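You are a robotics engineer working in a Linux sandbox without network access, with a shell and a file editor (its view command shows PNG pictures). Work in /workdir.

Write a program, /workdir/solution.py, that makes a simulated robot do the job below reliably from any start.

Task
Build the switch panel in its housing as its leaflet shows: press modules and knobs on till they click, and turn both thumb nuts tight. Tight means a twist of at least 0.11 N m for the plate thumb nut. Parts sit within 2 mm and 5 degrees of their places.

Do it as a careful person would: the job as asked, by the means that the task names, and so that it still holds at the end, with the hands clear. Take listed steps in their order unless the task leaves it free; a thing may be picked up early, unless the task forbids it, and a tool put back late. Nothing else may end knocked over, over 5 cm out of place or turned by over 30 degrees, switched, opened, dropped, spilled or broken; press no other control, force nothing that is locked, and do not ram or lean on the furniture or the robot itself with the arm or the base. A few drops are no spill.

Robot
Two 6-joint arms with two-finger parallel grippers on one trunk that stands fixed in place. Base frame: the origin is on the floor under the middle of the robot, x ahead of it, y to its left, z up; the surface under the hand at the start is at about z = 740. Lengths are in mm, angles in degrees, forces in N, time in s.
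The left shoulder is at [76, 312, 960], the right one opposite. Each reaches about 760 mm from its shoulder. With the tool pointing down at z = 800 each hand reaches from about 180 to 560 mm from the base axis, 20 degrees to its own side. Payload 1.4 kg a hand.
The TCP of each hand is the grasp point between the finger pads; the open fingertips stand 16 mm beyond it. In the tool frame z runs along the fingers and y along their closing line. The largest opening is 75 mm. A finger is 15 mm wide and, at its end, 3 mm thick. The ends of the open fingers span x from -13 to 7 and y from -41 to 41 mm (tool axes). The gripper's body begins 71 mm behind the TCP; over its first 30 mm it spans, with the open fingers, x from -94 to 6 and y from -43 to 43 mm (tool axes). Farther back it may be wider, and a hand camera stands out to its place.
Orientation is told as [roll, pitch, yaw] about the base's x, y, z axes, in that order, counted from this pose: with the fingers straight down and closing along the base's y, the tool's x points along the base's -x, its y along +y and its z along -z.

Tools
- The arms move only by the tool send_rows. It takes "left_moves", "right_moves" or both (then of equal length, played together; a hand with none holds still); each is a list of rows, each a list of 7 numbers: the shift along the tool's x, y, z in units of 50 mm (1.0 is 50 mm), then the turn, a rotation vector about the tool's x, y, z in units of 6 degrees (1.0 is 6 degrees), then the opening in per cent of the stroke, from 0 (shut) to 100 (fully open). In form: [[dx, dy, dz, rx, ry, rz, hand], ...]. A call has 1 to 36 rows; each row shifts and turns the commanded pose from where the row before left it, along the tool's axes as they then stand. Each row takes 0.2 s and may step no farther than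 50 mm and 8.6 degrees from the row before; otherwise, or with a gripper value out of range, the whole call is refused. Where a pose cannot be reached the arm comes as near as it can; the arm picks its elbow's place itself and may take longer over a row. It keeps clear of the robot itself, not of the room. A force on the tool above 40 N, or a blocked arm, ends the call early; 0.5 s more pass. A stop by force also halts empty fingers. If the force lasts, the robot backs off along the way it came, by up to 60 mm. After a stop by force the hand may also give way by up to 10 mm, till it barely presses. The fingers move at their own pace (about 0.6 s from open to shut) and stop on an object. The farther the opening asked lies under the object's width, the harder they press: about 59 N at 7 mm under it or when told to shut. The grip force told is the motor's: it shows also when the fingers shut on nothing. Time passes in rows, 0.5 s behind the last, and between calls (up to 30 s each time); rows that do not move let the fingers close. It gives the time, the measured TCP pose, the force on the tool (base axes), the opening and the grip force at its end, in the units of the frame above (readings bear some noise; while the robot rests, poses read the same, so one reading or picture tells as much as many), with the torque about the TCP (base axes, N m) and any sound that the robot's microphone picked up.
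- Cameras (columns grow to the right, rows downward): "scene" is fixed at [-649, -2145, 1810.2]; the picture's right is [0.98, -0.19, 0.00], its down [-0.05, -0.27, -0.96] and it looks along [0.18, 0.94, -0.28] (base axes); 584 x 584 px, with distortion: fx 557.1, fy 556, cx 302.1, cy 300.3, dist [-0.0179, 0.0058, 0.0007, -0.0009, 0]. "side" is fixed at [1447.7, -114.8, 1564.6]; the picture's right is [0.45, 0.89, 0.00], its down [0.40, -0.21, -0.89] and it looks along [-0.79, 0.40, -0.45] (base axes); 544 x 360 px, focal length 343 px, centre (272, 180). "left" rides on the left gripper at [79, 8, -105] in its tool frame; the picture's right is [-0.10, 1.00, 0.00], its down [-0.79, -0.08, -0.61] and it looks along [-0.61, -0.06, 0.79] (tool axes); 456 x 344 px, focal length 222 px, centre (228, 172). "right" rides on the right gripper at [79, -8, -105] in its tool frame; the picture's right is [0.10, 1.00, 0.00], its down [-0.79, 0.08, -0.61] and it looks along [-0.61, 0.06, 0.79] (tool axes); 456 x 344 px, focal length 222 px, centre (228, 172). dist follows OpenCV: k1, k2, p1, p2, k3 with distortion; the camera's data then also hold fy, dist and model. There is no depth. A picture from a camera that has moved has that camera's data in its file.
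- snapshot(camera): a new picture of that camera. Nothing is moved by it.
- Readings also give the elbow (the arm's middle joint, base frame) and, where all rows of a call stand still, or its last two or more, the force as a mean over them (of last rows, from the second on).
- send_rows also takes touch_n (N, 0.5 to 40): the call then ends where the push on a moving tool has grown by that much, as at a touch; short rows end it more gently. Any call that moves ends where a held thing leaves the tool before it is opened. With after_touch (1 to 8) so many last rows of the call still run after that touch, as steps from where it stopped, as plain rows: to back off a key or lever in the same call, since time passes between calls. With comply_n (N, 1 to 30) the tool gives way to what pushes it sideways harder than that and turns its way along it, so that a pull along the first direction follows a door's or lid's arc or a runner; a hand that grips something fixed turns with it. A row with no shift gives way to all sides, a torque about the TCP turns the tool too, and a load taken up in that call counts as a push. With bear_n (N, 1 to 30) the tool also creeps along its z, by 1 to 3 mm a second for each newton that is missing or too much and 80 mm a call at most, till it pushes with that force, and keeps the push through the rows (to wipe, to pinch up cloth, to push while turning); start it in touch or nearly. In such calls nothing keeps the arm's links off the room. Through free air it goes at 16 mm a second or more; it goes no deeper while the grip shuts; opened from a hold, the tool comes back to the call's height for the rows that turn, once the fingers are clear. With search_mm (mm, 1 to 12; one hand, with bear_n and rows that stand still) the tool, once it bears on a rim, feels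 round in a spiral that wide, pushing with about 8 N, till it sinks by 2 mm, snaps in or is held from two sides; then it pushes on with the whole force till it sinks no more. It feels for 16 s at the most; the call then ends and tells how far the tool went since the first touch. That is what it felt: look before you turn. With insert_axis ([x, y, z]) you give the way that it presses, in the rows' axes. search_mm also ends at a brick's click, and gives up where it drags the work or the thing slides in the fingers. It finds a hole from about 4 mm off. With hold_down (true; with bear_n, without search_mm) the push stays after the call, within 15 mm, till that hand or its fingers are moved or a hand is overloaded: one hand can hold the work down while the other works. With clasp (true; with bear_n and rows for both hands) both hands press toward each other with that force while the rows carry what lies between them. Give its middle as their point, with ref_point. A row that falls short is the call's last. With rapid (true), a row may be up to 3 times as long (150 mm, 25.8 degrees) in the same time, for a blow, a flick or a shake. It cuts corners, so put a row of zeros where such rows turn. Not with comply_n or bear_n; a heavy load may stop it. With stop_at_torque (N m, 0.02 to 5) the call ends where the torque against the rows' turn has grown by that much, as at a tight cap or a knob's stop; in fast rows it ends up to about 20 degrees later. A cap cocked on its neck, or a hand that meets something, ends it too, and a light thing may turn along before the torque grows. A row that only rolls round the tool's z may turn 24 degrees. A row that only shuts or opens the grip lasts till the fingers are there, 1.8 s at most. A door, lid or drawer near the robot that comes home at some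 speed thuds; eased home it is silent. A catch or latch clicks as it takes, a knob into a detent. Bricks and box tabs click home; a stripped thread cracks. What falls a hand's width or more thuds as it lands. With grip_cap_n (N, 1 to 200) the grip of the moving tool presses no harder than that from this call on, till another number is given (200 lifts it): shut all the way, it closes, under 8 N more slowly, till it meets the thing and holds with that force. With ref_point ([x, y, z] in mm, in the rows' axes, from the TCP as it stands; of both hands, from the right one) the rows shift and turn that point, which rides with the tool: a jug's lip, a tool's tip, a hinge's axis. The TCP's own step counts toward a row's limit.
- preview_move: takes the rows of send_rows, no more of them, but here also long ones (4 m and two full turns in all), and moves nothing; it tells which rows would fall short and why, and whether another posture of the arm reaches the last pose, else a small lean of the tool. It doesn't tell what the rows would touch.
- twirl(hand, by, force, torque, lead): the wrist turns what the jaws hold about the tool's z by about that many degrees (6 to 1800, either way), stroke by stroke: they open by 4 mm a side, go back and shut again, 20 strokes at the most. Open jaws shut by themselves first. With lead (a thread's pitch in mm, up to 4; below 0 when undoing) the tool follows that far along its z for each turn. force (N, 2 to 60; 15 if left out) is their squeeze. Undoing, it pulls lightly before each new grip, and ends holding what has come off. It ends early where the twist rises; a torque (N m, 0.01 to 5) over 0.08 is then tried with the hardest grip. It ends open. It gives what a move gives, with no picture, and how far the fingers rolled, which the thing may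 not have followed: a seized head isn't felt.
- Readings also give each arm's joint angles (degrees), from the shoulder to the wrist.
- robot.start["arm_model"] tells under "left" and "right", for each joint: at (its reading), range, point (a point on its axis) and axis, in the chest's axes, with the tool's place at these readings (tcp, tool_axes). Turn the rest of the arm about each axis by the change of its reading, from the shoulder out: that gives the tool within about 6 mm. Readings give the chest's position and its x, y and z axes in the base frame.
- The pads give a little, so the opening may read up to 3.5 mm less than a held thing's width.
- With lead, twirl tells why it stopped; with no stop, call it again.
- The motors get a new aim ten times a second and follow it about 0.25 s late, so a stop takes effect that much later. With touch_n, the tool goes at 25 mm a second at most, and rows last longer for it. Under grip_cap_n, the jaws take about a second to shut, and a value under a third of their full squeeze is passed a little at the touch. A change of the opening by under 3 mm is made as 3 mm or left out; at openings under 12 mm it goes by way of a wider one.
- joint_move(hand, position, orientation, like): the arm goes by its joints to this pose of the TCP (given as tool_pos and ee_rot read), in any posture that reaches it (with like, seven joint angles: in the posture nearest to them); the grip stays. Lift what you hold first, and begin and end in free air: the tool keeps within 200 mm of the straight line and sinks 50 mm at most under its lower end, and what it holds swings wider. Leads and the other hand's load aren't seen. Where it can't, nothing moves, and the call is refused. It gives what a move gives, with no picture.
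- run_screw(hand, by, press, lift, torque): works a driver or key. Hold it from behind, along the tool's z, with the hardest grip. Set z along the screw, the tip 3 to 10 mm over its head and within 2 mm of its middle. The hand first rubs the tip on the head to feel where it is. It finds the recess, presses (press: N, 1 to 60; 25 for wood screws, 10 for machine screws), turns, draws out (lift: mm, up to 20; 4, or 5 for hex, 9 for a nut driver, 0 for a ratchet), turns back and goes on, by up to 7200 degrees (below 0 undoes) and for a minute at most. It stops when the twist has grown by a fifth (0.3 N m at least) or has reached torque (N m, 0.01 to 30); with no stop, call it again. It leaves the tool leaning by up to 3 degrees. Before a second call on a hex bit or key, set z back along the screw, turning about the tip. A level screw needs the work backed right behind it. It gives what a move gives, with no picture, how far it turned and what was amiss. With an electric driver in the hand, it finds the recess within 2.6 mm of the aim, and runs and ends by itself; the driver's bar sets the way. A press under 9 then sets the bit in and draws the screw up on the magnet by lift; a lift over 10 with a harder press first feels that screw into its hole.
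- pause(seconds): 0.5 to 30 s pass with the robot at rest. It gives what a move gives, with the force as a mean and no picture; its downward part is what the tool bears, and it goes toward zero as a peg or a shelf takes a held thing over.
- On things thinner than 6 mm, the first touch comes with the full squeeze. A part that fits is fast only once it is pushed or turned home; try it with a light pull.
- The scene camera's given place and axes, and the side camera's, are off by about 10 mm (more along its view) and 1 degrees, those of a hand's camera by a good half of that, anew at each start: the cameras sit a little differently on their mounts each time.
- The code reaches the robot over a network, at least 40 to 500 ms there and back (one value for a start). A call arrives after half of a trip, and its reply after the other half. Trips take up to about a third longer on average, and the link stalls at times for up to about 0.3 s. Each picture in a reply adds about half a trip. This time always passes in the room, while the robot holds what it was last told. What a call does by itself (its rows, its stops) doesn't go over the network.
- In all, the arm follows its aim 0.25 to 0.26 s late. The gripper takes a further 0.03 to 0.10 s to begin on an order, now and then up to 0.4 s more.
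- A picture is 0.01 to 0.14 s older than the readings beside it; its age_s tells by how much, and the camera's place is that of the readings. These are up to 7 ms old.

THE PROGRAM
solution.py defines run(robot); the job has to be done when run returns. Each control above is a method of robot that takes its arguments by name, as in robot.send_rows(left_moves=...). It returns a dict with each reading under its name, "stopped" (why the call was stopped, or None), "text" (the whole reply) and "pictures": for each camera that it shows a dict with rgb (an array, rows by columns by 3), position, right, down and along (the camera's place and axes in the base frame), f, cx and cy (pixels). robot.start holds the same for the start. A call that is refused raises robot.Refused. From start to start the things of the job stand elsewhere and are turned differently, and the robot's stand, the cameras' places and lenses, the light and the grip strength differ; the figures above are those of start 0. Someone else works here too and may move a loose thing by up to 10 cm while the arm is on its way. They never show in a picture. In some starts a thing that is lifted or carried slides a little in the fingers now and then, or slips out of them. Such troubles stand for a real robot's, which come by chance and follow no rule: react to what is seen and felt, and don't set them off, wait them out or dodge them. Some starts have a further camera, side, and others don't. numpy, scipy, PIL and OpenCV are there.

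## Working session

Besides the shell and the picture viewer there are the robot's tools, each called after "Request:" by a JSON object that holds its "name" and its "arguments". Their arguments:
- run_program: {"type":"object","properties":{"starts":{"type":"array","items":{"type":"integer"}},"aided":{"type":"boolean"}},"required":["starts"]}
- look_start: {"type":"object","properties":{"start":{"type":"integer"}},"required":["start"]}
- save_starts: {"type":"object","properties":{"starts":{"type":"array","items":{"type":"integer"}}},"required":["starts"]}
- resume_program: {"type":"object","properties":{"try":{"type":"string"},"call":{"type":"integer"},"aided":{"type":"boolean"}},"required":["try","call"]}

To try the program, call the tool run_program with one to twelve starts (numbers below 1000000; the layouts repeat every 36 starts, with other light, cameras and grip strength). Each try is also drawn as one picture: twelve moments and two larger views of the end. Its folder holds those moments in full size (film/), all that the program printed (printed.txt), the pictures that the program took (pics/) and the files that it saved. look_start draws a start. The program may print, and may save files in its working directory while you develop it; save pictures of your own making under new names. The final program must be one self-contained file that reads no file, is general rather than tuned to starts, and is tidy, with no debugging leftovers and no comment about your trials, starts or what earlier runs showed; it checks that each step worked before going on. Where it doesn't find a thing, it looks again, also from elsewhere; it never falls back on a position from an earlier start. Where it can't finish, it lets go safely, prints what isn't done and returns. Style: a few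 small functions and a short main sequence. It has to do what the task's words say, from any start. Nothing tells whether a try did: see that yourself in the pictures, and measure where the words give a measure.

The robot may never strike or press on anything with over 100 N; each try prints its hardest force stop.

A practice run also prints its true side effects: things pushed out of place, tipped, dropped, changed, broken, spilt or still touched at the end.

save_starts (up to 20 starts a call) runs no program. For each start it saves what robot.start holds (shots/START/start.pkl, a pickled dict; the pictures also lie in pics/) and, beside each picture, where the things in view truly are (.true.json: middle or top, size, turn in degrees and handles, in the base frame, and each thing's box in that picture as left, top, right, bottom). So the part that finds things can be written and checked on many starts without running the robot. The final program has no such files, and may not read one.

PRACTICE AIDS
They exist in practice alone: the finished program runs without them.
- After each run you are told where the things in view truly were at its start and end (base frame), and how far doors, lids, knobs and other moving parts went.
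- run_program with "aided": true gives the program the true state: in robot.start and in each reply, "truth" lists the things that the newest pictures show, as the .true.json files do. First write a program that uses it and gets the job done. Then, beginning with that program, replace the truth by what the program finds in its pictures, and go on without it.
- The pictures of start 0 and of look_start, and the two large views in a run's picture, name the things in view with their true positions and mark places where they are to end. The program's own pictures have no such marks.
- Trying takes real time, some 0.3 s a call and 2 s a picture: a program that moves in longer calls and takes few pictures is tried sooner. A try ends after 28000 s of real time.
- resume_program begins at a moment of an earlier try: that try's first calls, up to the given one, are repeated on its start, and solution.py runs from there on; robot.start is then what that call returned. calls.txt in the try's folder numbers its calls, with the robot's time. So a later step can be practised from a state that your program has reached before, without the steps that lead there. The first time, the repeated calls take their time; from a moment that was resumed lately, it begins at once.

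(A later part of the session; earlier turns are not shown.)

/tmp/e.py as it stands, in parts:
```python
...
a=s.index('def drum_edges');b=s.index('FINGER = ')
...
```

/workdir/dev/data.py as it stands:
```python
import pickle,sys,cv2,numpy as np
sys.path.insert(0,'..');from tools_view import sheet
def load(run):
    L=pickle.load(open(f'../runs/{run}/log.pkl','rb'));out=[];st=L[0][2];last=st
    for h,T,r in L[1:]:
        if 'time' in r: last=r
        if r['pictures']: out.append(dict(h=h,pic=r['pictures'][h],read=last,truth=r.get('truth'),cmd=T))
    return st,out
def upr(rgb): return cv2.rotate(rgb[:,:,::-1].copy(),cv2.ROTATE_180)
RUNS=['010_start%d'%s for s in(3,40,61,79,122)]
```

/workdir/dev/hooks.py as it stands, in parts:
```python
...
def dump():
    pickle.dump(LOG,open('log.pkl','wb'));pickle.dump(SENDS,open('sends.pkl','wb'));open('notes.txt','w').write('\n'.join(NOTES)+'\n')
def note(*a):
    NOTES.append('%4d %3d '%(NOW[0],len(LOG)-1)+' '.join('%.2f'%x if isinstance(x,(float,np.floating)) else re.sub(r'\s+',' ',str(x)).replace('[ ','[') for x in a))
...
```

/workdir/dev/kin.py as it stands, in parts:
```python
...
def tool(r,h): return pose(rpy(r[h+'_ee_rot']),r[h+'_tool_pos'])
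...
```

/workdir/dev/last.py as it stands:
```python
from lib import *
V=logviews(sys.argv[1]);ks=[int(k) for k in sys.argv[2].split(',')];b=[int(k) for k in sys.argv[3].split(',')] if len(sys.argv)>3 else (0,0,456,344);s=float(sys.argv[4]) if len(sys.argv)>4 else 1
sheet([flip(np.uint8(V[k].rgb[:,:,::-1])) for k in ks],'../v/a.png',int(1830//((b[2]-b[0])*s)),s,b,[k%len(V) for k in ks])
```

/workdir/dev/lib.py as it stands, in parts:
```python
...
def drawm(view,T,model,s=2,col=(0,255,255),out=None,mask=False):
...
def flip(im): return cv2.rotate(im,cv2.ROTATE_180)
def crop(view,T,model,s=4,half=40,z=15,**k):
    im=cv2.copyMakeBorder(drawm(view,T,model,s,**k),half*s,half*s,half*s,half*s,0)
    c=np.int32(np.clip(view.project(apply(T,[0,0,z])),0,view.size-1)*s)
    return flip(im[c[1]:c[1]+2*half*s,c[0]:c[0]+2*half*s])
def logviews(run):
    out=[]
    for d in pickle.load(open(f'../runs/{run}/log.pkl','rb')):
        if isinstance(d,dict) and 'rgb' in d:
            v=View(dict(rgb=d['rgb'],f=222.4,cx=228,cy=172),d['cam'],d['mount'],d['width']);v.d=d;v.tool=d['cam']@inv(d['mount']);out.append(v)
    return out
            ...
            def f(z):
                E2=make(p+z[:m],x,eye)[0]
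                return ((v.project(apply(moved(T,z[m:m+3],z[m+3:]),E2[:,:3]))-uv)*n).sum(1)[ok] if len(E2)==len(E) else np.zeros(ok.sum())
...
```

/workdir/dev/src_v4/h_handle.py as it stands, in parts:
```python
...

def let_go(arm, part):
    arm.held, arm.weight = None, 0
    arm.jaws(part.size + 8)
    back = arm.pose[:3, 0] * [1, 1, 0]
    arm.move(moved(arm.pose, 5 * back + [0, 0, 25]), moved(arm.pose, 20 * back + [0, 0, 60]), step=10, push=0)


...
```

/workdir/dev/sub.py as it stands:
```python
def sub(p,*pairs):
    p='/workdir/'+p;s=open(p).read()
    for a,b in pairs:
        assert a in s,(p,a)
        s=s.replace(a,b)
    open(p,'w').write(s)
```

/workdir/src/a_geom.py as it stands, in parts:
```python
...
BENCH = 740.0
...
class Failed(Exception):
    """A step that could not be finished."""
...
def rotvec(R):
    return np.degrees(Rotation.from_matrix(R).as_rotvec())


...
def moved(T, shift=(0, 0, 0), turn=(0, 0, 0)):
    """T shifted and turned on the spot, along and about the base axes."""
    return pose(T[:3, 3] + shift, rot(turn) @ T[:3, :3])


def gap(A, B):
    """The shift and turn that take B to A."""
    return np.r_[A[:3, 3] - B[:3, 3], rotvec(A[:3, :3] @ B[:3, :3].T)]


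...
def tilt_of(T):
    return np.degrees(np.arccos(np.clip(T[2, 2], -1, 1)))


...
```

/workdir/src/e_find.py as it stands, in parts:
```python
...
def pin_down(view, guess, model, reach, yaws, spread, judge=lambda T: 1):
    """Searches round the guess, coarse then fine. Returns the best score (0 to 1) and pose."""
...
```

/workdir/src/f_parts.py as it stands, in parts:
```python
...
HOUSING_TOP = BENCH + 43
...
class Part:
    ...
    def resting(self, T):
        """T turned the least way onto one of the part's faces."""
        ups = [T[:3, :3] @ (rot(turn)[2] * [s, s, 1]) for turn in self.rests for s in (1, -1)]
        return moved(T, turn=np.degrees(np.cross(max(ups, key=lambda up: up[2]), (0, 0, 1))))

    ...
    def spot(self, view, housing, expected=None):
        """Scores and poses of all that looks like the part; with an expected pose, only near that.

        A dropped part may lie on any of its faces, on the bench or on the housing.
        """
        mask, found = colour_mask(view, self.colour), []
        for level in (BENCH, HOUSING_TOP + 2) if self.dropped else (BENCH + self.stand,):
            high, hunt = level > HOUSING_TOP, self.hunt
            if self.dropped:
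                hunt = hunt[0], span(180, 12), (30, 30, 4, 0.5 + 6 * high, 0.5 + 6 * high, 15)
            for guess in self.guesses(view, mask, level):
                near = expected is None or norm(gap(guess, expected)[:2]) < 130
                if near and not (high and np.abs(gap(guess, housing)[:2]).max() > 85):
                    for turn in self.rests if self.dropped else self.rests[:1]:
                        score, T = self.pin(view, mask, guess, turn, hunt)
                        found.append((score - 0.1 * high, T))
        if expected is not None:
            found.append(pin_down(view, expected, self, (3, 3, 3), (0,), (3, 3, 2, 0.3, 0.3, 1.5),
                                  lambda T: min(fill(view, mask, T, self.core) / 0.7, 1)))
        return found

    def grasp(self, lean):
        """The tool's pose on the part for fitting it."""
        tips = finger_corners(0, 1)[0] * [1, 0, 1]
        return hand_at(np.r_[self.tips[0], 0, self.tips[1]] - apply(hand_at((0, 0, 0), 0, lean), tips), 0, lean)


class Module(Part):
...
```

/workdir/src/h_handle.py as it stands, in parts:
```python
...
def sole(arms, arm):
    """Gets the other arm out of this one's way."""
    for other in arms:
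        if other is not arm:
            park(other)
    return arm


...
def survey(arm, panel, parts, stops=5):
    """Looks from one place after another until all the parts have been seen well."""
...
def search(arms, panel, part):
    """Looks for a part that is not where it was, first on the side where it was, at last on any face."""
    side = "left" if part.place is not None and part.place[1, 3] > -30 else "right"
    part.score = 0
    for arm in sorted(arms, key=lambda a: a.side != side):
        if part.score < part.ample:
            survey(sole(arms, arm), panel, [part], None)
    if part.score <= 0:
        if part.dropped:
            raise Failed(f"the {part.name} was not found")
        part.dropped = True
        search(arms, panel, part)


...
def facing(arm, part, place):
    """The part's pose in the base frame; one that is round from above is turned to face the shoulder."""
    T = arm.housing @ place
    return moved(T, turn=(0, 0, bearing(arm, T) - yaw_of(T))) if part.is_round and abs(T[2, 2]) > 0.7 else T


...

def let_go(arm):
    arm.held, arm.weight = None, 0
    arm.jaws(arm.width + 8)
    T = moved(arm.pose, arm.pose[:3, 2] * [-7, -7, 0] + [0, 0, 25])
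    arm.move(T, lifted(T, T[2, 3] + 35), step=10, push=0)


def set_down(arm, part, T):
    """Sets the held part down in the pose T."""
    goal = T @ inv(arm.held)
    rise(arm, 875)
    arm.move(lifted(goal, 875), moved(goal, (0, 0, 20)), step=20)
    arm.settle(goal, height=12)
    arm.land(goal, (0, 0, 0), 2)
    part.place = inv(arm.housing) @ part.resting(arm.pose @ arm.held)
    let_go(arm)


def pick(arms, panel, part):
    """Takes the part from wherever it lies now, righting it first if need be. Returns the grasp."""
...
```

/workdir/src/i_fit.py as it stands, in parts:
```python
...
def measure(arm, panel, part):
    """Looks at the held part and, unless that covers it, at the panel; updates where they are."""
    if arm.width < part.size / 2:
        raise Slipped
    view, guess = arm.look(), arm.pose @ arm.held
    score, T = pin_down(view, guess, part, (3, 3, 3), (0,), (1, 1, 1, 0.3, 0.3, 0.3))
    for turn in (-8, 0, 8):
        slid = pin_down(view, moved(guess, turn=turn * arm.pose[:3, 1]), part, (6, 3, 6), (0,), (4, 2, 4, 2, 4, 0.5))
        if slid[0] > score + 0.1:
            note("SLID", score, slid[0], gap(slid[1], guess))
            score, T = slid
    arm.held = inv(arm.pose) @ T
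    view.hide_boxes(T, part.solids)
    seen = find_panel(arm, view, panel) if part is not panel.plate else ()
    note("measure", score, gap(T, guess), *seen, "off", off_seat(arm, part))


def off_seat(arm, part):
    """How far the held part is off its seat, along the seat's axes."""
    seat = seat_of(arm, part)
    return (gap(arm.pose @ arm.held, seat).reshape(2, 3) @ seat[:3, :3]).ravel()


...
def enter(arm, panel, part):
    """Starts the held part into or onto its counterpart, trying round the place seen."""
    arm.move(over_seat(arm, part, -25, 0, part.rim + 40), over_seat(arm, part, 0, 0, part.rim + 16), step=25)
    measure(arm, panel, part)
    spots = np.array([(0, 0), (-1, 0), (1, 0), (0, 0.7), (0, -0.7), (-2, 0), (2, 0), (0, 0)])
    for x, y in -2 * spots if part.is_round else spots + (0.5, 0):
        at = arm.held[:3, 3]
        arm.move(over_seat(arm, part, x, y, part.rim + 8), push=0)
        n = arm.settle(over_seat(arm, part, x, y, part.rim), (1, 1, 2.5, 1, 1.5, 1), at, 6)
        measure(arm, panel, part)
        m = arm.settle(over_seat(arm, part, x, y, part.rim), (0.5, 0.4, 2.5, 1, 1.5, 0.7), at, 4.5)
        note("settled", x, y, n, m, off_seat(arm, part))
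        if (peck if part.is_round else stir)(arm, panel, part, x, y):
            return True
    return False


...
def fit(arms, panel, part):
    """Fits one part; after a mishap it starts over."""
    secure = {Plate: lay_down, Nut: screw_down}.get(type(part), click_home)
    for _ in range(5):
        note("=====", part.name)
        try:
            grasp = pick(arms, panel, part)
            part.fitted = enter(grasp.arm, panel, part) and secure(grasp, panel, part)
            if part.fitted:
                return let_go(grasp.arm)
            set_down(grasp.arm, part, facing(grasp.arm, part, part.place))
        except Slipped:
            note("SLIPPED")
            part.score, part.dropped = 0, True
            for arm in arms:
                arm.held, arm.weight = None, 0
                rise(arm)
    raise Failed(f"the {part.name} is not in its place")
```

```bash
cd /workdir; cut -c1-190 runs/038_start1018/notes.txt | head -150
```

```text
   2  -1 mount True
  20   4 calibrated right 5 [-0. 0.2 -0.3 1.6 1.8 -1. ] [559.1 24.2 783. ] -0.65
  25   5 survey blue module 0.35 [-160. 85.3 -45.5] 29.60 0.00
  25   5 survey black module 0.24 [37.8 192.8 -45.4] 13.20 0.00
  25   5 survey green module 0.01 [-69.6 175.2 -40.9] 63.72 0.00
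  25   5 survey yellow module 0.39 [-44. 116.7 -44.1] 25.54 0.00
  25   5 survey cover plate 0.14 [29.3 -216.4 -31.2] 0.17 0.00
  25   5 survey thumb nut 0.28 [-137.1 -38.1 -33. ] 0.65 0.00
  25   5 survey thumb nut 0.28 [-137.1 -38.1 -33. ] 0.65 0.00
  25   5 survey yellow knob 0.16 [-135.1 -246.2 -35.1] 0.65 0.00
  25   5 survey blue knob 0.28 [-139.2 -179.1 -38.4] 0.65 0.00
  25   5 survey black knob 0.24 [-136. -124.7 -38.7] 0.65 0.00
  30   6 survey white module 0.09 [-79.6 267.9 -42.5] -28.23 0.00
  30   6 survey red module 0.10 [-9.6 290.5 -38.3] -35.11 0.00
  33   7 survey green module 0.34 [-70.9 184.4 -46.7] 17.63 0.00
  42   9 mount True
  61  14 calibrated left 5 [-0. 0.1 -0.4 -2.3 2.7 0.3] [577.6 35.9 783. ] 0.32
  66  15 survey white module 0.39 [-82.5 264.4 -43.6] 24.32 0.00
  69  16 survey red module 0.31 [-6.4 299.3 -43.4] -0.69 0.00
  77  17 spot 65 0.37 [2.4 -0.6 2.3 -0. -0. 0.5] 0.00
  79  18 spot 30 0.29 [-0.6 -0.3 0.8 0. -0. -0.1] 0.00
  87  18 down 2 [-0.4 0.4 -0.7 -0.4 0.2 -0.4] tilt 38.00
  87  19 spot 0 0.24 [-0.6 -0.3 0.5 -0. 0. -0.1] 0.00
  87  19 settle 0
  90  19 shut right 25.50
  97  20 spot 65 0.40 [0.9 0.6 0.7 0. -0. -0.9] 0.00
  99  21 spot 30 0.27 [-0.2 -0.8 -0.6 0. -0. -0. ] 0.00
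 105  21 down 1 [-0.3 -0.1 2.5 -0.5 0.4 -0.1] tilt 38.00
 108  22 spot 0 0.29 [-0.8 -0.1 0. -0. 0. -0.1] 0.00
 117  22 settle 5
 119  22 shut right 20.00
 127  22 DROPPED blue module 0.21 [-133.2 66.8 92.8] [([436.0, 82.0, 764.0], -62.0, 0, [740.0, 789.0]), ([420.0, -147.0, 756.0], -87.0, 0, [748.0, 765.0])]
 127  22 ===== blue module
 133  23 survey blue module 0.35 [-127.6 53. -44. ] 29.31 0.00
 142  24 spot 65 0.35 [4.8 0.7 1.3 -0. -0. -1.7] 0.00
 145  25 spot 30 0.36 [0.2 -0.2 0.2 0. -0. -0.1] 0.00
 153  25 down 1 [-0.8 1.1 1.8 -0.3 0.2 -0.2] tilt 38.00
 154  26 spot 0 0.39 [-1.6 -0.4 0.8 -0. 0. 0.2] 0.00
 162  26 settle 3
 164  26 shut right 20.00
 169  27 SLID 0.72 0.84 [-3.4 0.3 4. -1.3 1.2 -0.1]
 169  27 measure 0.84 [-3.4 0.3 4. -1.3 1.2 -0.1] 0.97 [0.3 -1. 0.3 -0.1 0.1 0.1] off [-6.2 0.9 41.9 -1.3 1.3 -0. ]
 176  28 SLID 0.67 0.86 [8.7 -0.4 -1.3 0.2 -5.5 -0.1]
 176  28 measure 0.86 [8.7 -0.4 -1.3 0.2 -5.5 -0.1] 0.99 [0.5 0.5 1.4 -0. -0. -0.1] off [10.4 0.1 28.8 0.3 -5.6 -0.4]
 195  28 settled 0.50 0.00 3 99 [3.2 1.3 34.5 0.8 -0.5 -0.2]
 196  28  landed [1. -0.2 -4.1 0.2 0.4 -0.3]
 198  28  stir 0 [1.2 -0.1 -9.2 0.2 0.5 -0.3]
 200  28  press 8 [2.1 -0.6 9.3 0.3 -0.3 -0.3] [10.4 6.9 4.6] set()
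 202  28  press 13 [1.2 -0.9 6.4 0.3 -0.3 -0.1] [8.4 5.8 7.8] set()
 204  28  press 18 [-0.4 -1.5 4. 0.1 0. -0.1] [-4.7 -3.2 10.5] set()
 206  28  press 23 [-2.1 -1.9 1.7 -0.3 0.5 -0. ] [0.7 0.4 14.9] set()
 208  28  press 28 [-3. -2.3 -0.6 -0.3 0.7 -0. ] [-5.4 -2.3 19.5] set()
 210  28  press 32 [-4.9 -3.5 -5.5 -0.5 1. -0. ] [3.5 4.1 24.2] set()
 219  28 pressed -12.71 [1.6 -0.8 6.5 -0.1 -0.6 -0.2] set()
 223  28 STOP stopped in row 7 (right hand): the force on the tool passed its limit at 40 N (the readings are from after the [-7.4 -6.7 -3.2]
 226  28 STOP stopped in row 10 (right hand): the force on the tool passed its limit at 40 N (the readings are from after th [-4.9 -4.6 -3.4]
 233  28 ===== blue module
 236  29 spot 65 0.03 [-3.9 -2.7 -1.3 -0.1 0.3 1.9] 0.04
 240  30 spot 30 0.16 [-2.5 0.1 -2.6 -0. 0. -2.8] 0.04
 250  30 down 1 [-1.1 -0.8 1.3 -0.6 0.8 -0.3] tilt 38.00
 250  31 spot 0 0.18 [-0.8 -0.1 0.5 -0. 0. -0.4] 0.04
 250  31 settle 0
 255  31 shut right 20.00
 260  32 SLID 0.69 0.82 [2.8 -0. 0.9 0.1 -4.7 -0. ]
 260  32 measure 0.82 [2.8 -0. 0.9 0.1 -4.7 -0. ] 0.96 [-0.3 -0.3 -1.1 -0.1 -0. -0. ] off [-0.1 -4.3 35.6 -0.1 -3.6 -0.2]
 286  33 measure 0.82 [-0. -0. 0.2 0. -0.1 -0. ] 0.95 [1.3 4.1 3.2 0.1 -0.2 0.3] off [2.2 -3. 25.5 0.3 -0.5 -0.4]
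 311  33 settled 0.50 0.00 99 99 [0.2 -0.5 26. 0.4 -0.4 0. ]
 313  33  landed [-0.1 -0.7 -5.3 0.2 -0.2 0. ]
 314  33  stir 0 [1.4 0.3 -11.9 0.1 -0. -0. ]
 316  33  press 8 [0.6 -0.2 3.5 0. 0.1 -0. ] [-4.1 -2.2 5.4] set()
 319  33  press 13 [-1.2 -1.7 -1.1 -0.2 0.4 -0. ] [1.6 1.2 10. ] set()
 321  33   ['heard: snap']
 321  33  press 18 [-1.8 -2.1 -6.8 -0.5 0.8 -0. ] [-6.1 -3.9 14. ] {'snap'}
 326  33 pressed -6.84 [1.6 -1. -0.6 -0.3 0.1 -0.2] {'snap'}
 342  34 spot 65 0.24 [1.8 3.6 0.9 0. 0. 0.5] 0.00
 344  35 spot 30 0.36 [0.4 0.4 0.3 -0. -0. -0. ] 0.00
 350  35 down 1 [0.7 -0.1 0.8 0.1 0.6 0.1] tilt 38.00
 350  36 spot 0 0.25 [-1. -0.2 -0.1 0. 0. -0. ] 0.00
 353  36 settle 1
 355  36 shut left 20.00
 362  36 DROPPED white module 0.21 [-64. 186.5 99.1] [([452.0, 412.0, 760.0], -43.0, 0, [740.0, 781.0])]
 362  36 ===== white module
 370  38 survey white module 0.41 [-109.9 386.3 -42.5] 46.51 0.00
 376  39 spot 65 0.33 [-2.4 3.2 0.8 0. 0. 0.2] 0.00
 379  40 spot 30 0.09 [0.4 0.3 -0.5 -0. -0. 0.1] 0.00
 387  40 down 1 [-0.6 0.1 -1. -0.2 0.9 0.5] tilt 38.00
 387  41 spot 0 -0.19 [0.6 -0.8 0. 0. 0. -0.1] 0.00
 392  42 survey white module 0.39 [-112.6 382.2 -41.6] 45.41 0.00
 399  43 spot 65 0.20 [-0.6 6.9 0.2 -0. -0. 1.2] 0.00
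 403  44 spot 30 0.18 [1.3 0.6 -0.2 -0. -0. 0.1] 0.00
 410  44 down 1 [-1.6 0.3 -0.1 0.1 1. 0.4] tilt 38.00
 411  45 spot 0 -0.23 [0.5 -0.2 -0.7 0. 0. 0.2] 0.00
 419  46 survey white module 0.38 [-112.3 382.5 -42.7] 45.72 0.00
 425  47 spot 65 0.15 [-0.5 5.9 1.5 -0. 0. 0.6] 0.00
 429  48 spot 30 -0.00 [1.1 1.1 -0.5 0. -0. 0.3] 0.00
 436  49 survey white module 0.36 [-112.9 382.4 -41.8] 45.96 0.00
 436  49 righting left 23 0.00 45.96 lean 10.00 -> [428.6 398.7 740. ] 0.00 15.00
 443  50 spot 65 0.27 [0. 5.9 -1. 0. 0. -0.1] 0.00
 447  51 spot 30 0.28 [-0.2 0.4 0.3 -0. 0. 0. ] 0.00
 455  51 down 1 [-0.9 0.2 0.3 -0.1 1.1 0.1] tilt 10.00
 455  52 spot 0 0.27 [0.1 0.7 -1.8 0. -0. 0.6] 0.00
 465  52 settle 4
 467  52 shut left 25.90
 486  53 spot 65 0.29 [1.1 0.4 1.7 0. -0. -0.1] 0.00
 490  54 spot 30 0.28 [0.7 0.5 -0.5 0. -0. 0.6] 0.00
 498  54 down 1 [0.6 -0. 0.3 -0.3 1. 0. ] tilt 38.00
 498  55 spot 0 0.19 [0.5 0.1 -0.6 0. 0. -0.2] 0.00
 503  55 settle 1
 505  55 shut left 20.00
 512  56 measure 0.77 [-1. 0.1 -0.5 0.1 -0.1 0.1] 0.85 [0.9 3.6 0.5 -0.1 -0.1 0.3] off [-0.6 1.9 36.8 0.1 0.5 -0. ]
 520  57 measure 0.76 [-0.4 0. 0.2 0.1 -0.1 0. ] 0.92 [-1.2 -1.8 0.8 -0.1 -0.1 -0.1] off [2.7 1.4 29.8 0.2 -0.4 0.4]
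 523  57 settled 0.50 0.00 3 2 [1.2 -0.5 28.9 -0.4 -0.2 0.5]
 525  57  landed [0.7 -0.3 2.1 -0.3 0. 0.5]
 526  57  stir 0 [-2.4 1.4 -2.4 0. 0.6 0.5]
 529  57  stir 1 [-1.8 1.6 -2.5 0.1 0.5 0.5]
 531  57  stir 2 [-1. 1.2 -2.3 0.1 0.5 0.5]
 533  57  stir 3 [1.1 -0. -4.5 -0.2 0. 0.5]
 537  57  stir 4 [1.1 0.1 -8.1 -0.1 0.1 0.5]
 540  57  press 8 [0.1 0.4 6.1 -0.1 -0. 0. ] [3.2 -3. 9.7] set()
 542  57  press 13 [-0.8 1.1 3.7 0.1 0.2 -0.1] [-5.7 2.9 12.4] set()
 544  57   ['heard: snap']
 544  57  press 18 [-2.7 2.2 -4.6 0.5 0.9 -0.2] [-9.3 5.3 15.5] {'snap'}
 549  57 pressed -4.64 [1.3 0.4 -0.2 0.2 0.1 -0. ] {'snap'}
 558  58 spot 65 0.37 [-0.1 -3.5 1.5 0.1 0.1 -1.5] 0.15
 561  59 spot 30 0.38 [0.3 2.4 -0.3 -0. 0. -0. ] 0.15
 568  59 down 2 [-1.2 -1.4 -1.7 -0. 0.8 -0.1] tilt 35.00
 570  60 spot 0 0.34 [-0.5 -0.2 0.3 0. 0. -0.2] 0.15
 572  60 settle 1
 574  60 shut left 20.00
 580  60   ['heard: thud']
 581  60 DROPPED black module 0.00 [27.8 158.2 107.6] [([590.0, 215.0, 764.0], -79.0, 0, [740.0, 789.0]), ([423.0, -94.0, 756.0], -87.0, 0, [748.0, 765.0]), ([470.0, -530.0, 757.0], -90.0, 0
 581  60 ===== black module
 585  61 survey black module 0.18 [23.6 184.6 -43.5] 5.09 0.15
 589  62 survey black module 0.32 [32.4 186.9 -47.1] 10.19 0.15
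 596  63 spot 65 0.34 [-0.9 0.9 2.6 -0. 0. 0.3] 0.15
 602  64 spot 30 0.33 [0.3 -0.2 0.1 0. -0. -0.2] 0.15
 612  64 down 2 [0.5 -0.8 0.8 0.2 0.4 0.2] tilt 35.00
 612  65 spot 0 0.38 [-0.7 0.1 0.3 -0. 0. 0.2] 0.15
 616  65 settle 1
 618  65 shut left 20.00
 624  66 measure 0.91 [-0.8 0.4 -0.1 0.1 -0.1 -0.1] 0.78 [1.2 2.2 -1. 0. -0.1 0.1] off [-1.8 1.8 38.4 0.2 0.2 0.1]
 632  67 measure 0.81 [0.1 0. -0.1 0. -0.1 0. ] 0.82 [0.1 -0.7 1. 0. -0.4 -0.1] off [1.6 0.2 27.9 0.1 0.6 0.2]
 635  67 settled 0.50 0.00 4 1 [1. -0.2 27.8 -0.1 0.6 0.1]
 637  67  landed [-0.2 0.4 -1. 0.1 1.1 0.1]
 638  67  stir 0 [-0.7 0.6 -9.9 0.3 1.4 0.1]
 640  67  press 8 [-0.6 -0.7 7.2 -0.1 0. -0.3] [9.2 -5.1 3.9] set()
 642  67  press 13 [-1.3 -0.2 5. -0.2 -0.3 -0.3] [0.5 0.9 7. ] set()
 644  67  press 18 [-2.7 0.6 3.5 -0. 0. -0.3] [1.6 -1.1 10.9] set()
 647  67   ['heard: snap']
 647  67  press 23 [-5. 1.7 -4.9 0.3 0.7 -0.4] [1. -0.2 12.7] {'snap'}
```

```bash
cd /workdir/dev; python last.py 038_start1018 26,27,28,29,31,32,33,34; sed -n 150,400p ../runs/038_start1018/notes.txt | cut -c1-170
```

```text
 647  67  press 23 [-5. 1.7 -4.9 0.3 0.7 -0.4] [1. -0.2 12.7] {'snap'}
 652  67 pressed -4.88 [0.1 -0.8 -0.7 -0.2 -0.3 -0.3] {'snap'}
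 661  68 spot 65 -0.06 [4.5 -12.4 -0.9 0. 0.4 -19. ] 0.37
 668  70 survey green module 0.03 [-78.8 181.1 -44.9] 77.32 0.37
 714  82 spot 65 0.02 [-0.5 -14.6 3. -0. 0. -89.3] 0.37
 721  83 spot 65 -0.02 [14.5 5.1 -6.3 -0. -0. 8.9] 0.37
 728  85 survey green module 0.03 [-78.9 179.3 -46.2] 85.98 0.37
 731  86 survey green module 0.07 [-79.3 168.5 -41.6] -7.34 0.37
 741  89 survey green module 0.10 [-79.2 165.4 -41.1] -4.71 0.37
 766  96 righting left 23 0.37 -4.71 lean 10.00 -> [440.2 266.6 740. ] 0.00 -5.00
 773  97 spot 65 0.18 [5.4 6. 0.7 -0. 0. 1.6] 0.37
 776  98 spot 30 -0.01 [1. 0.5 -1.5 0. 0. -0.4] 0.37
 781  99 survey green module 0.04 [-79.8 177.2 -46.7] 69.47 0.37
 821 111 righting left 23 0.37 69.47 lean 10.00 -> [440.2 266.6 740. ] 0.00 -5.00
 830 112 spot 65 -0.02 [-3.8 -1.6 -1.3 0. -0. -0.4] 0.37
 838 114 survey green module 0.03 [-80.1 179.7 -45.7] 87.54 0.37
 851 118 survey green module 0.03 [-77.4 166.7 -43.3] -5.37 0.37
 876 125 righting left 23 0.37 -5.37 lean 10.00 -> [440.2 266.6 740. ] 0.00 -5.00
 883 126 spot 65 0.01 [-5.7 5.1 -2.8 -0. -0. -0.1] 0.37
 886 127 spot 30 0.01 [0.7 0.2 -3.8 -0. -0. 1.9] 0.37
 891 127 down 1 [-1.3 2.5 0.3 1.1 0.7 -0.1] tilt 10.00
 893 128 spot 0 -0.14 [3.7 5. 1.7 -0. 0. 1.3] 0.37
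 899 129 survey green module 0.06 [-84.4 143.9 -45.8] 67.21 0.37
 904 131 survey green module 0.10 [-84.4 135.6 -41.4] -6.82 0.37
 939 141 righting left 23 0.37 -6.82 lean 10.00 -> [440.2 266.6 740. ] 0.00 -5.00
 946 142 spot 65 0.10 [-2.1 3.1 0.4 -0. 0. 0.1] 0.37
 949 143 spot 30 0.03 [0.3 0.2 -2.3 0. -0. 0.3] 0.37
 954 143 down 1 [2.7 -2. 6.1 0. -0.7 -0.2] tilt 10.00
 962 144 spot 0 -0.05 [4.2 -1.3 1.7 0. 0. -15.4] 0.37
 968 145 survey green module 0.06 [-87.9 135.5 -45.3] 74.23 0.37
1008 157 righting left 23 0.37 74.23 lean 15.00 -> [442. 266.5 740. ] 0.00 175.00
1018 158 spot 65 -0.07 [9.4 7. -0.2 -0. 0. 68.2] 0.37
1026 159 survey green module 0.10 [-89.4 134.8 -45.5] 86.52 0.37
1066 171 righting left 23 0.37 86.52 lean 10.00 -> [440.8 266.6 740. ] 0.00 175.00
1076 172 spot 65 -0.05 [5.3 4.5 -2. -0. 0. 82.1] 0.37
1082 173 survey green module 0.06 [-88.6 135.8 -47.3] -89.93 0.37
1088 175 survey green module 0.15 [-84.8 129.1 -43.5] -5.53 0.37
1088 175 righting left 23 0.37 -5.53 lean 10.00 -> [440.2 266.6 740. ] 0.00 -5.00
1092 176 spot 65 0.10 [-0.6 0.4 -2.6 -0. 0. 0.1] 0.37
1095 177 spot 30 0.03 [5.6 1. 3.5 -0. 0. 1.7] 0.37
1101 177 down 1 [2.5 -0.6 7.7 0.1 -0.3 -0. ] tilt 10.00
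1119 178 spot 0 -0.04 [5.2 -1.5 -7.7 -0. 0. 5. ] 0.37
1126 179 survey green module 0.06 [-88.8 129.9 -45.6] 77.31 0.37
1132 181 survey green module 0.12 [-87.2 124.9 -41.4] 0.93 0.37
1166 191 righting left 23 0.37 0.93 lean 10.00 -> [440.2 266.6 740. ] 0.00 -5.00
1174 192 spot 65 0.13 [7.4 0. -1.9 -0. 0. 1.6] 0.37
1176 193 spot 30 0.03 [0.8 -1.7 -0.8 -0. 0. -4.5] 0.37
1183 193 down 1 [4. -0.8 9.2 0.2 -0.7 -0.1] tilt 10.00
1202 194 spot 0 -0.00 [-6.2 2.5 -2.4 -0. -0. 5.1] 0.37
1209 195 survey green module 0.10 [-94. 127.6 -44.5] -89.83 0.37
1249 207 righting left 23 0.37 -89.83 lean 20.00 -> [443.1 266.4 740. ] 0.00 -5.00
1259 208 spot 65 0.04 [8.5 1.3 0.4 -0. -0. -84. ] 0.37
1261 208 righting left 23 0.37 -173.84 lean 10.00 -> [440.2 266.6 740. ] 0.00 175.00
1268 209 spot 65 -0.01 [3.2 -7.3 -0. 0. 0. 0.4] 0.37
1272 210 survey green module 0.10 [-94.7 127.1 -45.2] -83.13 0.37
1313 222 righting left 23 0.37 -83.13 lean 10.00 -> [440.8 266.6 740. ] 0.00 -5.00
1322 223 spot 65 -0.03 [10.5 -2.7 -7. -0. -0. -83.4] 0.37
1324 223 FAILED the green module could not be picked up
```

View /workdir/v/a.png

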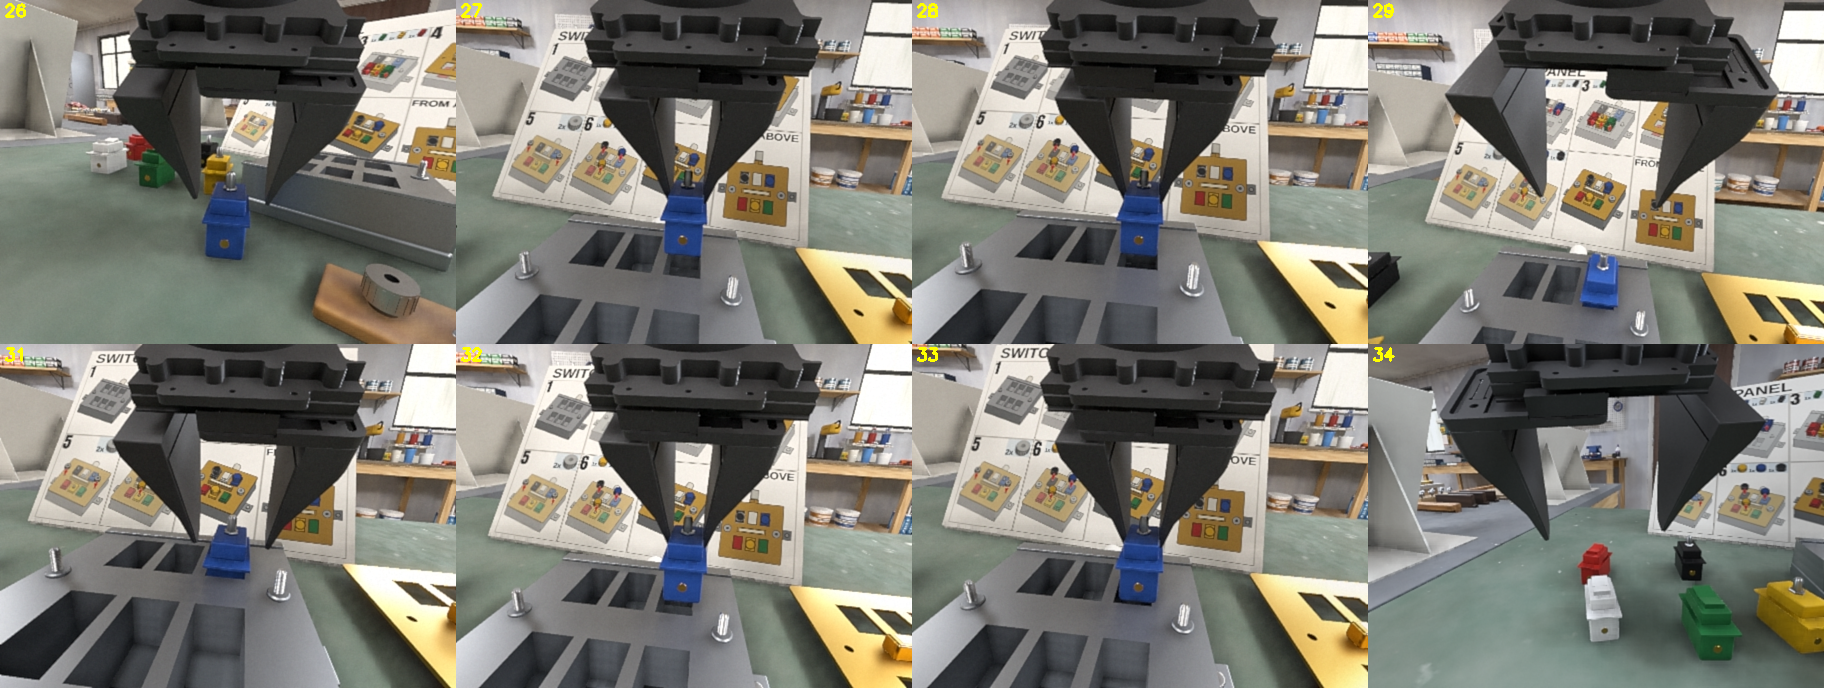

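```bash
cd /workdir/dev; cat > k22.py <<'E'
from lib import *
V=logviews('038_start1018');part=Module('blue');ims=[]
for k in (27,28,32,33):
    v=V[k];guess=v.tool@v.d['held']
    res=[pin_down(v, guess, part, (3, 3, 3), (0,), (1, 1, 1, 0.3, 0.3, 0.3))]
    for turn in (-8,0,8): res.append(pin_down(v, moved(guess, turn=turn * v.tool[:3, 1]), part, (6, 3, 6), (0,), (4, 2, 4, 2, 4, 0.5)))
    for s,T in res:
        h=inv(v.tool)@T;print(k,round(s,2),gap(T,guess),h[:3,3],rotvec(h[:3,:3]@inv(part.grasp(38))[:3,:3].T))
        ims.append(crop(v,T,part,4,45,20))
print(inv(part.grasp(38))[:3,3])
cv2.imwrite('../v/a.png',np.vstack([np.hstack(ims[i:i+4]) for i in (0,4,8)]))
E
python k22.py
```

```text
27 0.72 [ 2.3   0.23  1.98 -0.05 -0.    0.01] [20.51  0.22 37.  ] [-0.42 -0.33  0.48]
27 0.75 [ 4.94  0.08  2.49 -0.53 -4.03 -0.  ] [18.1   0.07 38.2 ] [-0.04 -4.36  0.24]
27 0.84 [-3.36  0.26  4.   -1.34  1.18 -0.12] [23.78  0.19 31.96] [ 0.68  0.84 -0.2 ]
27 0.68 [ 1.02 -0.06 -0.98 -0.68  5.58 -0.25] [23.32 -0.04 38.58] [0.24 5.25 0.26]
28 0.67 [ 0.18 -0.03 -0.01 -0.07 -0.03 -0.05] [23.64  0.16 32.08] [ 0.76  0.81 -0.21]
28 0.86 [ 8.7  -0.43 -1.34  0.2  -5.52 -0.15] [17.86 -0.16 38.47] [ 0.54 -4.68  0.06]
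28 0.81 [ 8.99 -0.4  -2.01  0.19 -4.51 -0.1 ] [18.05 -0.14 39.18] [ 0.53 -3.66  0.01]
28 0.68 [ 3.43 -1.   -5.98 -1.32  7.19 -0.07] [24.86 -0.84 38.77] [ 1.86  8.01 -1.  ]
32 0.69 [ 0.12 -0.08 -0.17  0.    0.01 -0.03] [22.4   0.35 38.32] [-0.29 -0.53  0.42]
32 0.82 [ 2.84 -0.04  0.86  0.11 -4.69 -0.02] [19.59  0.4  39.1 ] [-0.39 -5.23  0.55]
32 0.85 [ 2.19 -0.06  0.92  0.28 -3.36 -0.15] [20.08  0.38 38.67] [-0.45 -3.89  0.74]
32 0.84 [ 2.53 -0.01  0.66  0.47 -3.15 -0.14] [19.96  0.43 39.08] [-0.61 -3.68  0.84]
33 0.82 [-0.01 -0.03  0.25  0.05 -0.09 -0.03] [19.46  0.37 38.89] [-0.42 -5.32  0.6 ]
33 0.72 [  2.78  -0.15   5.18  -0.32 -10.18   0.09] [14.42  0.25 36.31] [ -0.28 -15.41   0.36]
33 0.68 [-7.2   0.26  2.98  0.08  1.91 -0.02] [23.96  0.59 32.66] [-0.43 -3.32  0.6 ]
33 0.75 [-6.26 -0.25  0.18 -0.73  6.51 -0.34] [24.72  0.09 35.51] [0.45 1.27 0.36]
[21.5  0.  37.6]
```

View /workdir/v/a.png

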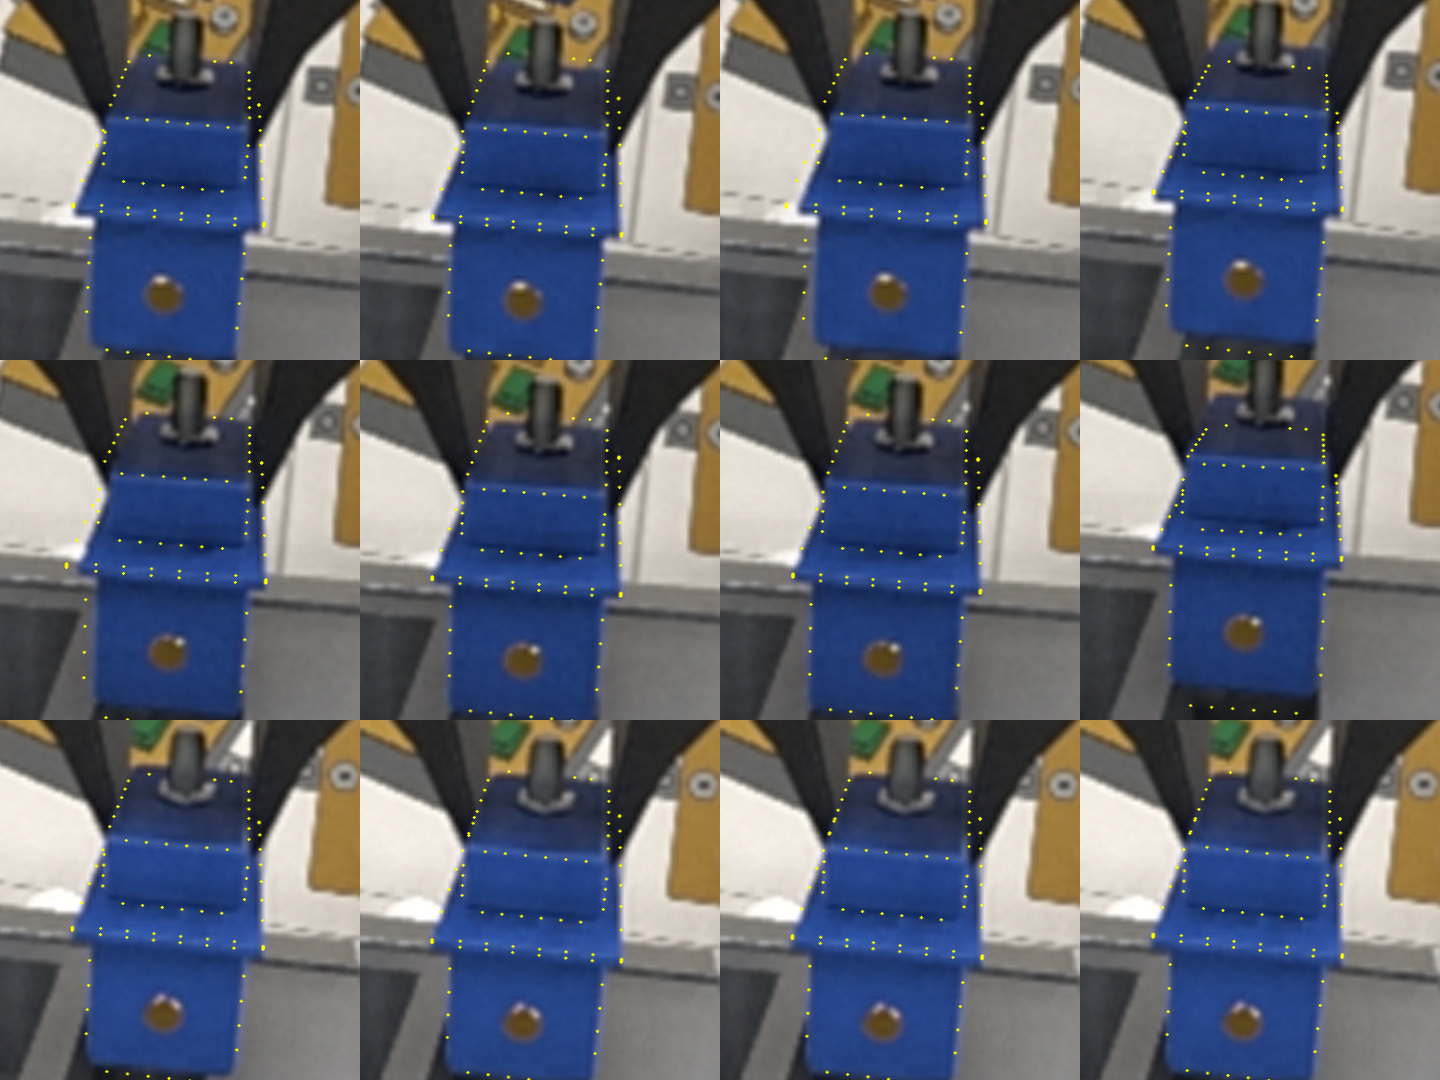

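```bash
cd /workdir/dev; cat > k23.py <<'E'
from lib import *
import re,os
from multiprocessing import Pool
def job(run):
    V=logviews(run);out=[];name=None
    for l in open(f'../runs/{run}/notes.txt'):
        w=l.split()
        if len(w)<3: continue
        if w[2]=='=====': name=w[3:5]
        if w[2]=='measure' and name[1]=='module':
            k=int(w[1]);v=V[k];part=Module(name[0]);guess=v.tool@v.d['held']
            res=[pin_down(v, guess, part, (3, 3, 3), (0,), (1, 1, 1, 0.3, 0.3, 0.3))]
            for turn in (-8,0,8): res.append(pin_down(v, moved(guess, turn=turn * v.tool[:3, 1]), part, (6, 3, 6), (0,), (4, 2, 4, 2, 4, 0.5)))
            b=max(res[1:],key=lambda r:r[0])
            out.append((run,k,name[0],res[0][0],gap(res[0][1],guess),b[0],gap(b[1],guess)))
    return out
runs=[os.path.basename(r) for r in sorted(glob.glob('../runs/033*')+glob.glob('../runs/035*')+glob.glob('../runs/038*'))]
with Pool(2) as p: R=sum(p.map(job,runs),[])
pickle.dump(R,open('k23.pkl','wb'))
s=np.array([r[3] for r in R]);print(len(R),np.percentile(s,[0,2,10,50,90]))
print('narrow gaps sd',np.std([r[4] for r in R],0));print('wide mean',np.mean([r[6] for r in R],0),'sd',np.std([r[6] for r in R],0))
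for r in R:
    if r[5]>r[3]+0.1 or r[3]<0.6 or np.abs(r[4][:3]).max()>1.8: print(r[0],r[1],r[2],round(r[3],2),r[4][:3],round(r[5],2),r[6])
E
time python k23.py
```

```text
191 [0.52 0.69 0.74 0.84 0.92]
narrow gaps sd [0.53 0.29 0.4  0.08 0.06 0.06]
wide mean [-0.11  0.1   0.26  0.18 -0.72  0.  ] sd [1.28 0.38 0.83 0.56 1.82 0.15]
033_start1015 34 white 0.78 [-0.14  0.03  0.15] 0.88 [ 0.87  0.02  0.43 -0.05 -2.84 -0.09]
033_start1016 28 white 0.74 [-0.63 -0.08  0.23] 0.86 [-0.72 -0.07  1.56 -0.3  -3.29  0.09]
033_start1019 17 blue 0.74 [-0.92  0.41  0.11] 0.85 [-1.35  0.07 -0.22 -0.93  1.17 -0.19]
033_start1019 33 green 0.78 [-0.66  0.24  0.38] 0.93 [-1.53  0.39  0.55  0.68  0.95 -0.27]
033_start1020 19 blue 0.52 [ 0.31  0.08 -0.12] 0.65 [ 1.78 -0.21  0.92 -0.59 -3.51 -0.1 ]
033_start1020 30 black 0.66 [ 0.31  0.02 -0.22] 0.77 [ 0.81  0.16 -0.22  0.5  -0.58 -0.04]
033_start1022 31 black 0.75 [-0.96  0.42 -1.27] 0.9 [-2.33  1.21 -1.8   1.77  2.46  0.35]
033_start1022 37 green 0.8 [ 0.07  0.04 -0.12] 0.9 [ 0.19  0.08  0.35  0.16 -1.69  0.17]
033_start1027 35 green 0.78 [-0.06 -0.02 -0.01] 0.88 [ 0.81 -0.04 -0.13 -0.08 -1.64  0.2 ]
033_start1028 25 white 0.78 [-0.27  0.04  0.18] 0.93 [ 0.14  0.12  0.77  0.06 -2.48  0.02]
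033_start1028 39 yellow 0.82 [-1.86  0.16  0.38] 0.89 [-2.37  0.15  0.65 -0.01  0.6  -0.16]
038_start1015 75 yellow 0.94 [-1.89  0.36  0.51] 0.98 [-2.33  0.29  0.82 -0.36 -0.07  0.12]
038_start1018 27 blue 0.72 [2.3  0.23 1.98] 0.84 [-3.36  0.26  4.   -1.34  1.18 -0.12]
038_start1018 28 blue 0.67 [ 0.18 -0.03 -0.01] 0.86 [ 8.7  -0.43 -1.34  0.2  -5.52 -0.15]
038_start1018 32 blue 0.69 [ 0.12 -0.08 -0.17] 0.85 [ 2.19 -0.06  0.92  0.28 -3.36 -0.15]
real	0m21.840s
user	0m34.031s
sys	0m6.127s
```

```bash
cd /workdir/dev; cp -r ../src src_v5; cat > /tmp/e.py <<'E'
from sub import sub
sub('src/i_fit.py',
("""    for turn in (-8, 0, 8):
        slid""","""    for turn in (-8, 0, 8) if score < 0.55 else ():
        slid"""),
("if slid[0] > score + 0.1:","if slid[0] > score + 0.15:"),
('''"""Looks at the held part and, unless that covers it, at the panel; updates where they are."""''',
 '''"""Updates where the held part is, searching wider if it has slid, and the panel unless that is covered."""'''),
("""        if (peck if part.is_round else stir)(arm, panel, part, x, y):""",
 """        if norm(off_seat(arm, part)[:2]) < 8 and (peck if part.is_round else stir)(arm, panel, part, x, y):"""),
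("""            grasp = pick(arms, panel, part)
            part.fitted = enter(grasp.arm, panel, part) and secure(grasp, panel, part)
            if part.fitted:
                return let_go(grasp.arm)
            set_down(grasp.arm, part, facing(grasp.arm, part, part.place))
""","""            grasp = pick(arms, panel, part)
            if enter(grasp.arm, panel, part):
                part.fitted = secure(grasp, panel, part)
                let_go(grasp.arm, part)
            else:
                set_down(grasp.arm, part, facing(grasp.arm, part, part.place))
            if part.fitted:
                return
"""),
("""    let_go(arm)
    raise Failed("a thumb""","""    let_go(arm, nut)
    raise Failed("a thumb"""),
("""        note("=====", part.name)
""","""        note("=====", part.name)
"""),
)
sub('src/h_handle.py',
("""def let_go(arm):
    arm.held, arm.weight = None, 0
""","""def let_go(arm, part):
    if arm.held is not None:
        part.place = inv(arm.housing) @ part.resting(arm.pose @ arm.held)
    arm.held, arm.weight, arm.bumps = None, 0, 0
"""),
("""    part.place = inv(arm.housing) @ part.resting(arm.pose @ arm.held)
    let_go(arm)
""","""    let_go(arm, part)
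"""),
("""    for arm in sorted(arms, key=lambda a: a.side != side):
        if part.score < part.ample:
            survey(sole(arms, arm), panel, [part], None)
    if part.score <= 0:
        if part.dropped:
            raise Failed(f"the {part.name} was not found")
        part.dropped = True
        search(arms, panel, part)
""","""    for _ in range(1 if part.dropped else 2):
        for arm in sorted(arms, key=lambda a: a.side != side):
            if part.score < part.ample:
                survey(sole(arms, arm), panel, [part], None)
        part.dropped |= part.score < part.ample
    if part.score <= 0:
        raise Failed(f"the {part.name} was not found")
"""),
("""        if part.score <= 0:
            search(arms, panel, part)
        grasp, misses""","""        if misses == 3:
            part.score, part.dropped = 0, True
        if part.score <= 0:
            search(arms, panel, part)
        grasp, misses"""),
)
sub('src/f_parts.py',
("for level in (BENCH, HOUSING_TOP + 2) if self.dropped else (BENCH + self.stand,):",
 "for level in {BENCH + self.stand, BENCH, HOUSING_TOP + 2} if self.dropped else [BENCH + self.stand]:"),
)
E
PYTHONPATH=. python /tmp/e.py; grep -n "let_go" ../src/*.py; grep -n "black module\|DROPPED\|FAILED" ../runs/038_start1016/notes.txt | cut -c1-220 | tail -20
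```

```text
../src/h_handle.py:221:def let_go(arm, part):
../src/h_handle.py:237:    let_go(arm, part)
../src/i_fit.py:211:    let_go(arm, nut)
../src/i_fit.py:224:                let_go(grasp.arm, part)
4:  26   5 survey black module 0.26 [41. 214.3 -45.7] 30.54 0.00
30: 124  21 DROPPED blue module 0.03 [-86.1 55.2 108.2] [([443.0, 125.0, 753.0], 177.0, 85, [738.0, 769.0]), ([420.0, -175.0, 756.0], -92.0, 0, [748.0, 765.0])]
72: 322  36 DROPPED white module 0.08 [-156.5 227. 94.1] [([389.0, 55.0, 753.0], -39.0, 85, [738.0, 768.0])]
113: 523  54 DROPPED black module 0.22 [15.7 178. 97.4] [([615.0, 157.0, 753.0], -83.0, 85, [738.0, 769.0]), ([425.0, -110.0, 756.0], -90.0, 0, [748.0, 765.0]), ([470.0, -530.0, 757.0], -90.0, 0, [756.0, 759.0])]
114: 523  54 ===== black module
115: 532  56 survey black module 0.03 [-12.1 97.4 -44.7] -21.90 0.10
116: 597  67 FAILED the black module lies where no hand can take it
```

```bash
cd /workdir/dev; cat > k24.py <<'E'
from lib import *
V=logviews('038_start1016');part=Module('black');part.dropped=True;ims=[]
for k in (55,56,57,58,59,60):
    v=V[k];f=sorted(part.spot(v,v.d['housing']),key=lambda f:-f[0])
    print(k,[(round(s,2),np.round(T[:3,3]),round(tilt_of(T))) for s,T in f[:2]])
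    ims.append(flip(drawm(v,f[0][1] if f else None,part,1)))
cv2.imwrite('../v/a.png',np.vstack([np.hstack(ims[i:i+3]) for i in (0,3)]))
print(v.d['housing'][:3,3])
E
python k24.py
```

```text
55 [(np.float64(0.47), array([612., 172., 751.]), 85), (np.float64(0.32), array([473.,  45., 757.]), 85)]
56 [(np.float64(0.53), array([554., 118., 740.]), 0), (np.float64(0.48), array([615., 174., 750.]), 85)]
57 [(np.float64(0.45), array([648.,  46., 748.]), 85), (np.float64(0.44), array([617.,  42., 758.]), 82)]
58 [(np.float64(0.44), array([601., 165., 742.]), 0), (np.float64(0.44), array([600., 164., 752.]), 85)]
59 [(np.float64(0.39), array([550.,  12., 740.]), 0), (np.float64(0.36), array([552., -28., 750.]), 85)]
60 [(np.float64(0.52), array([613., 171., 755.]), 85), (np.float64(0.48), array([640.,  39., 740.]), 0)]
[564.88  20.63 784.14]
```

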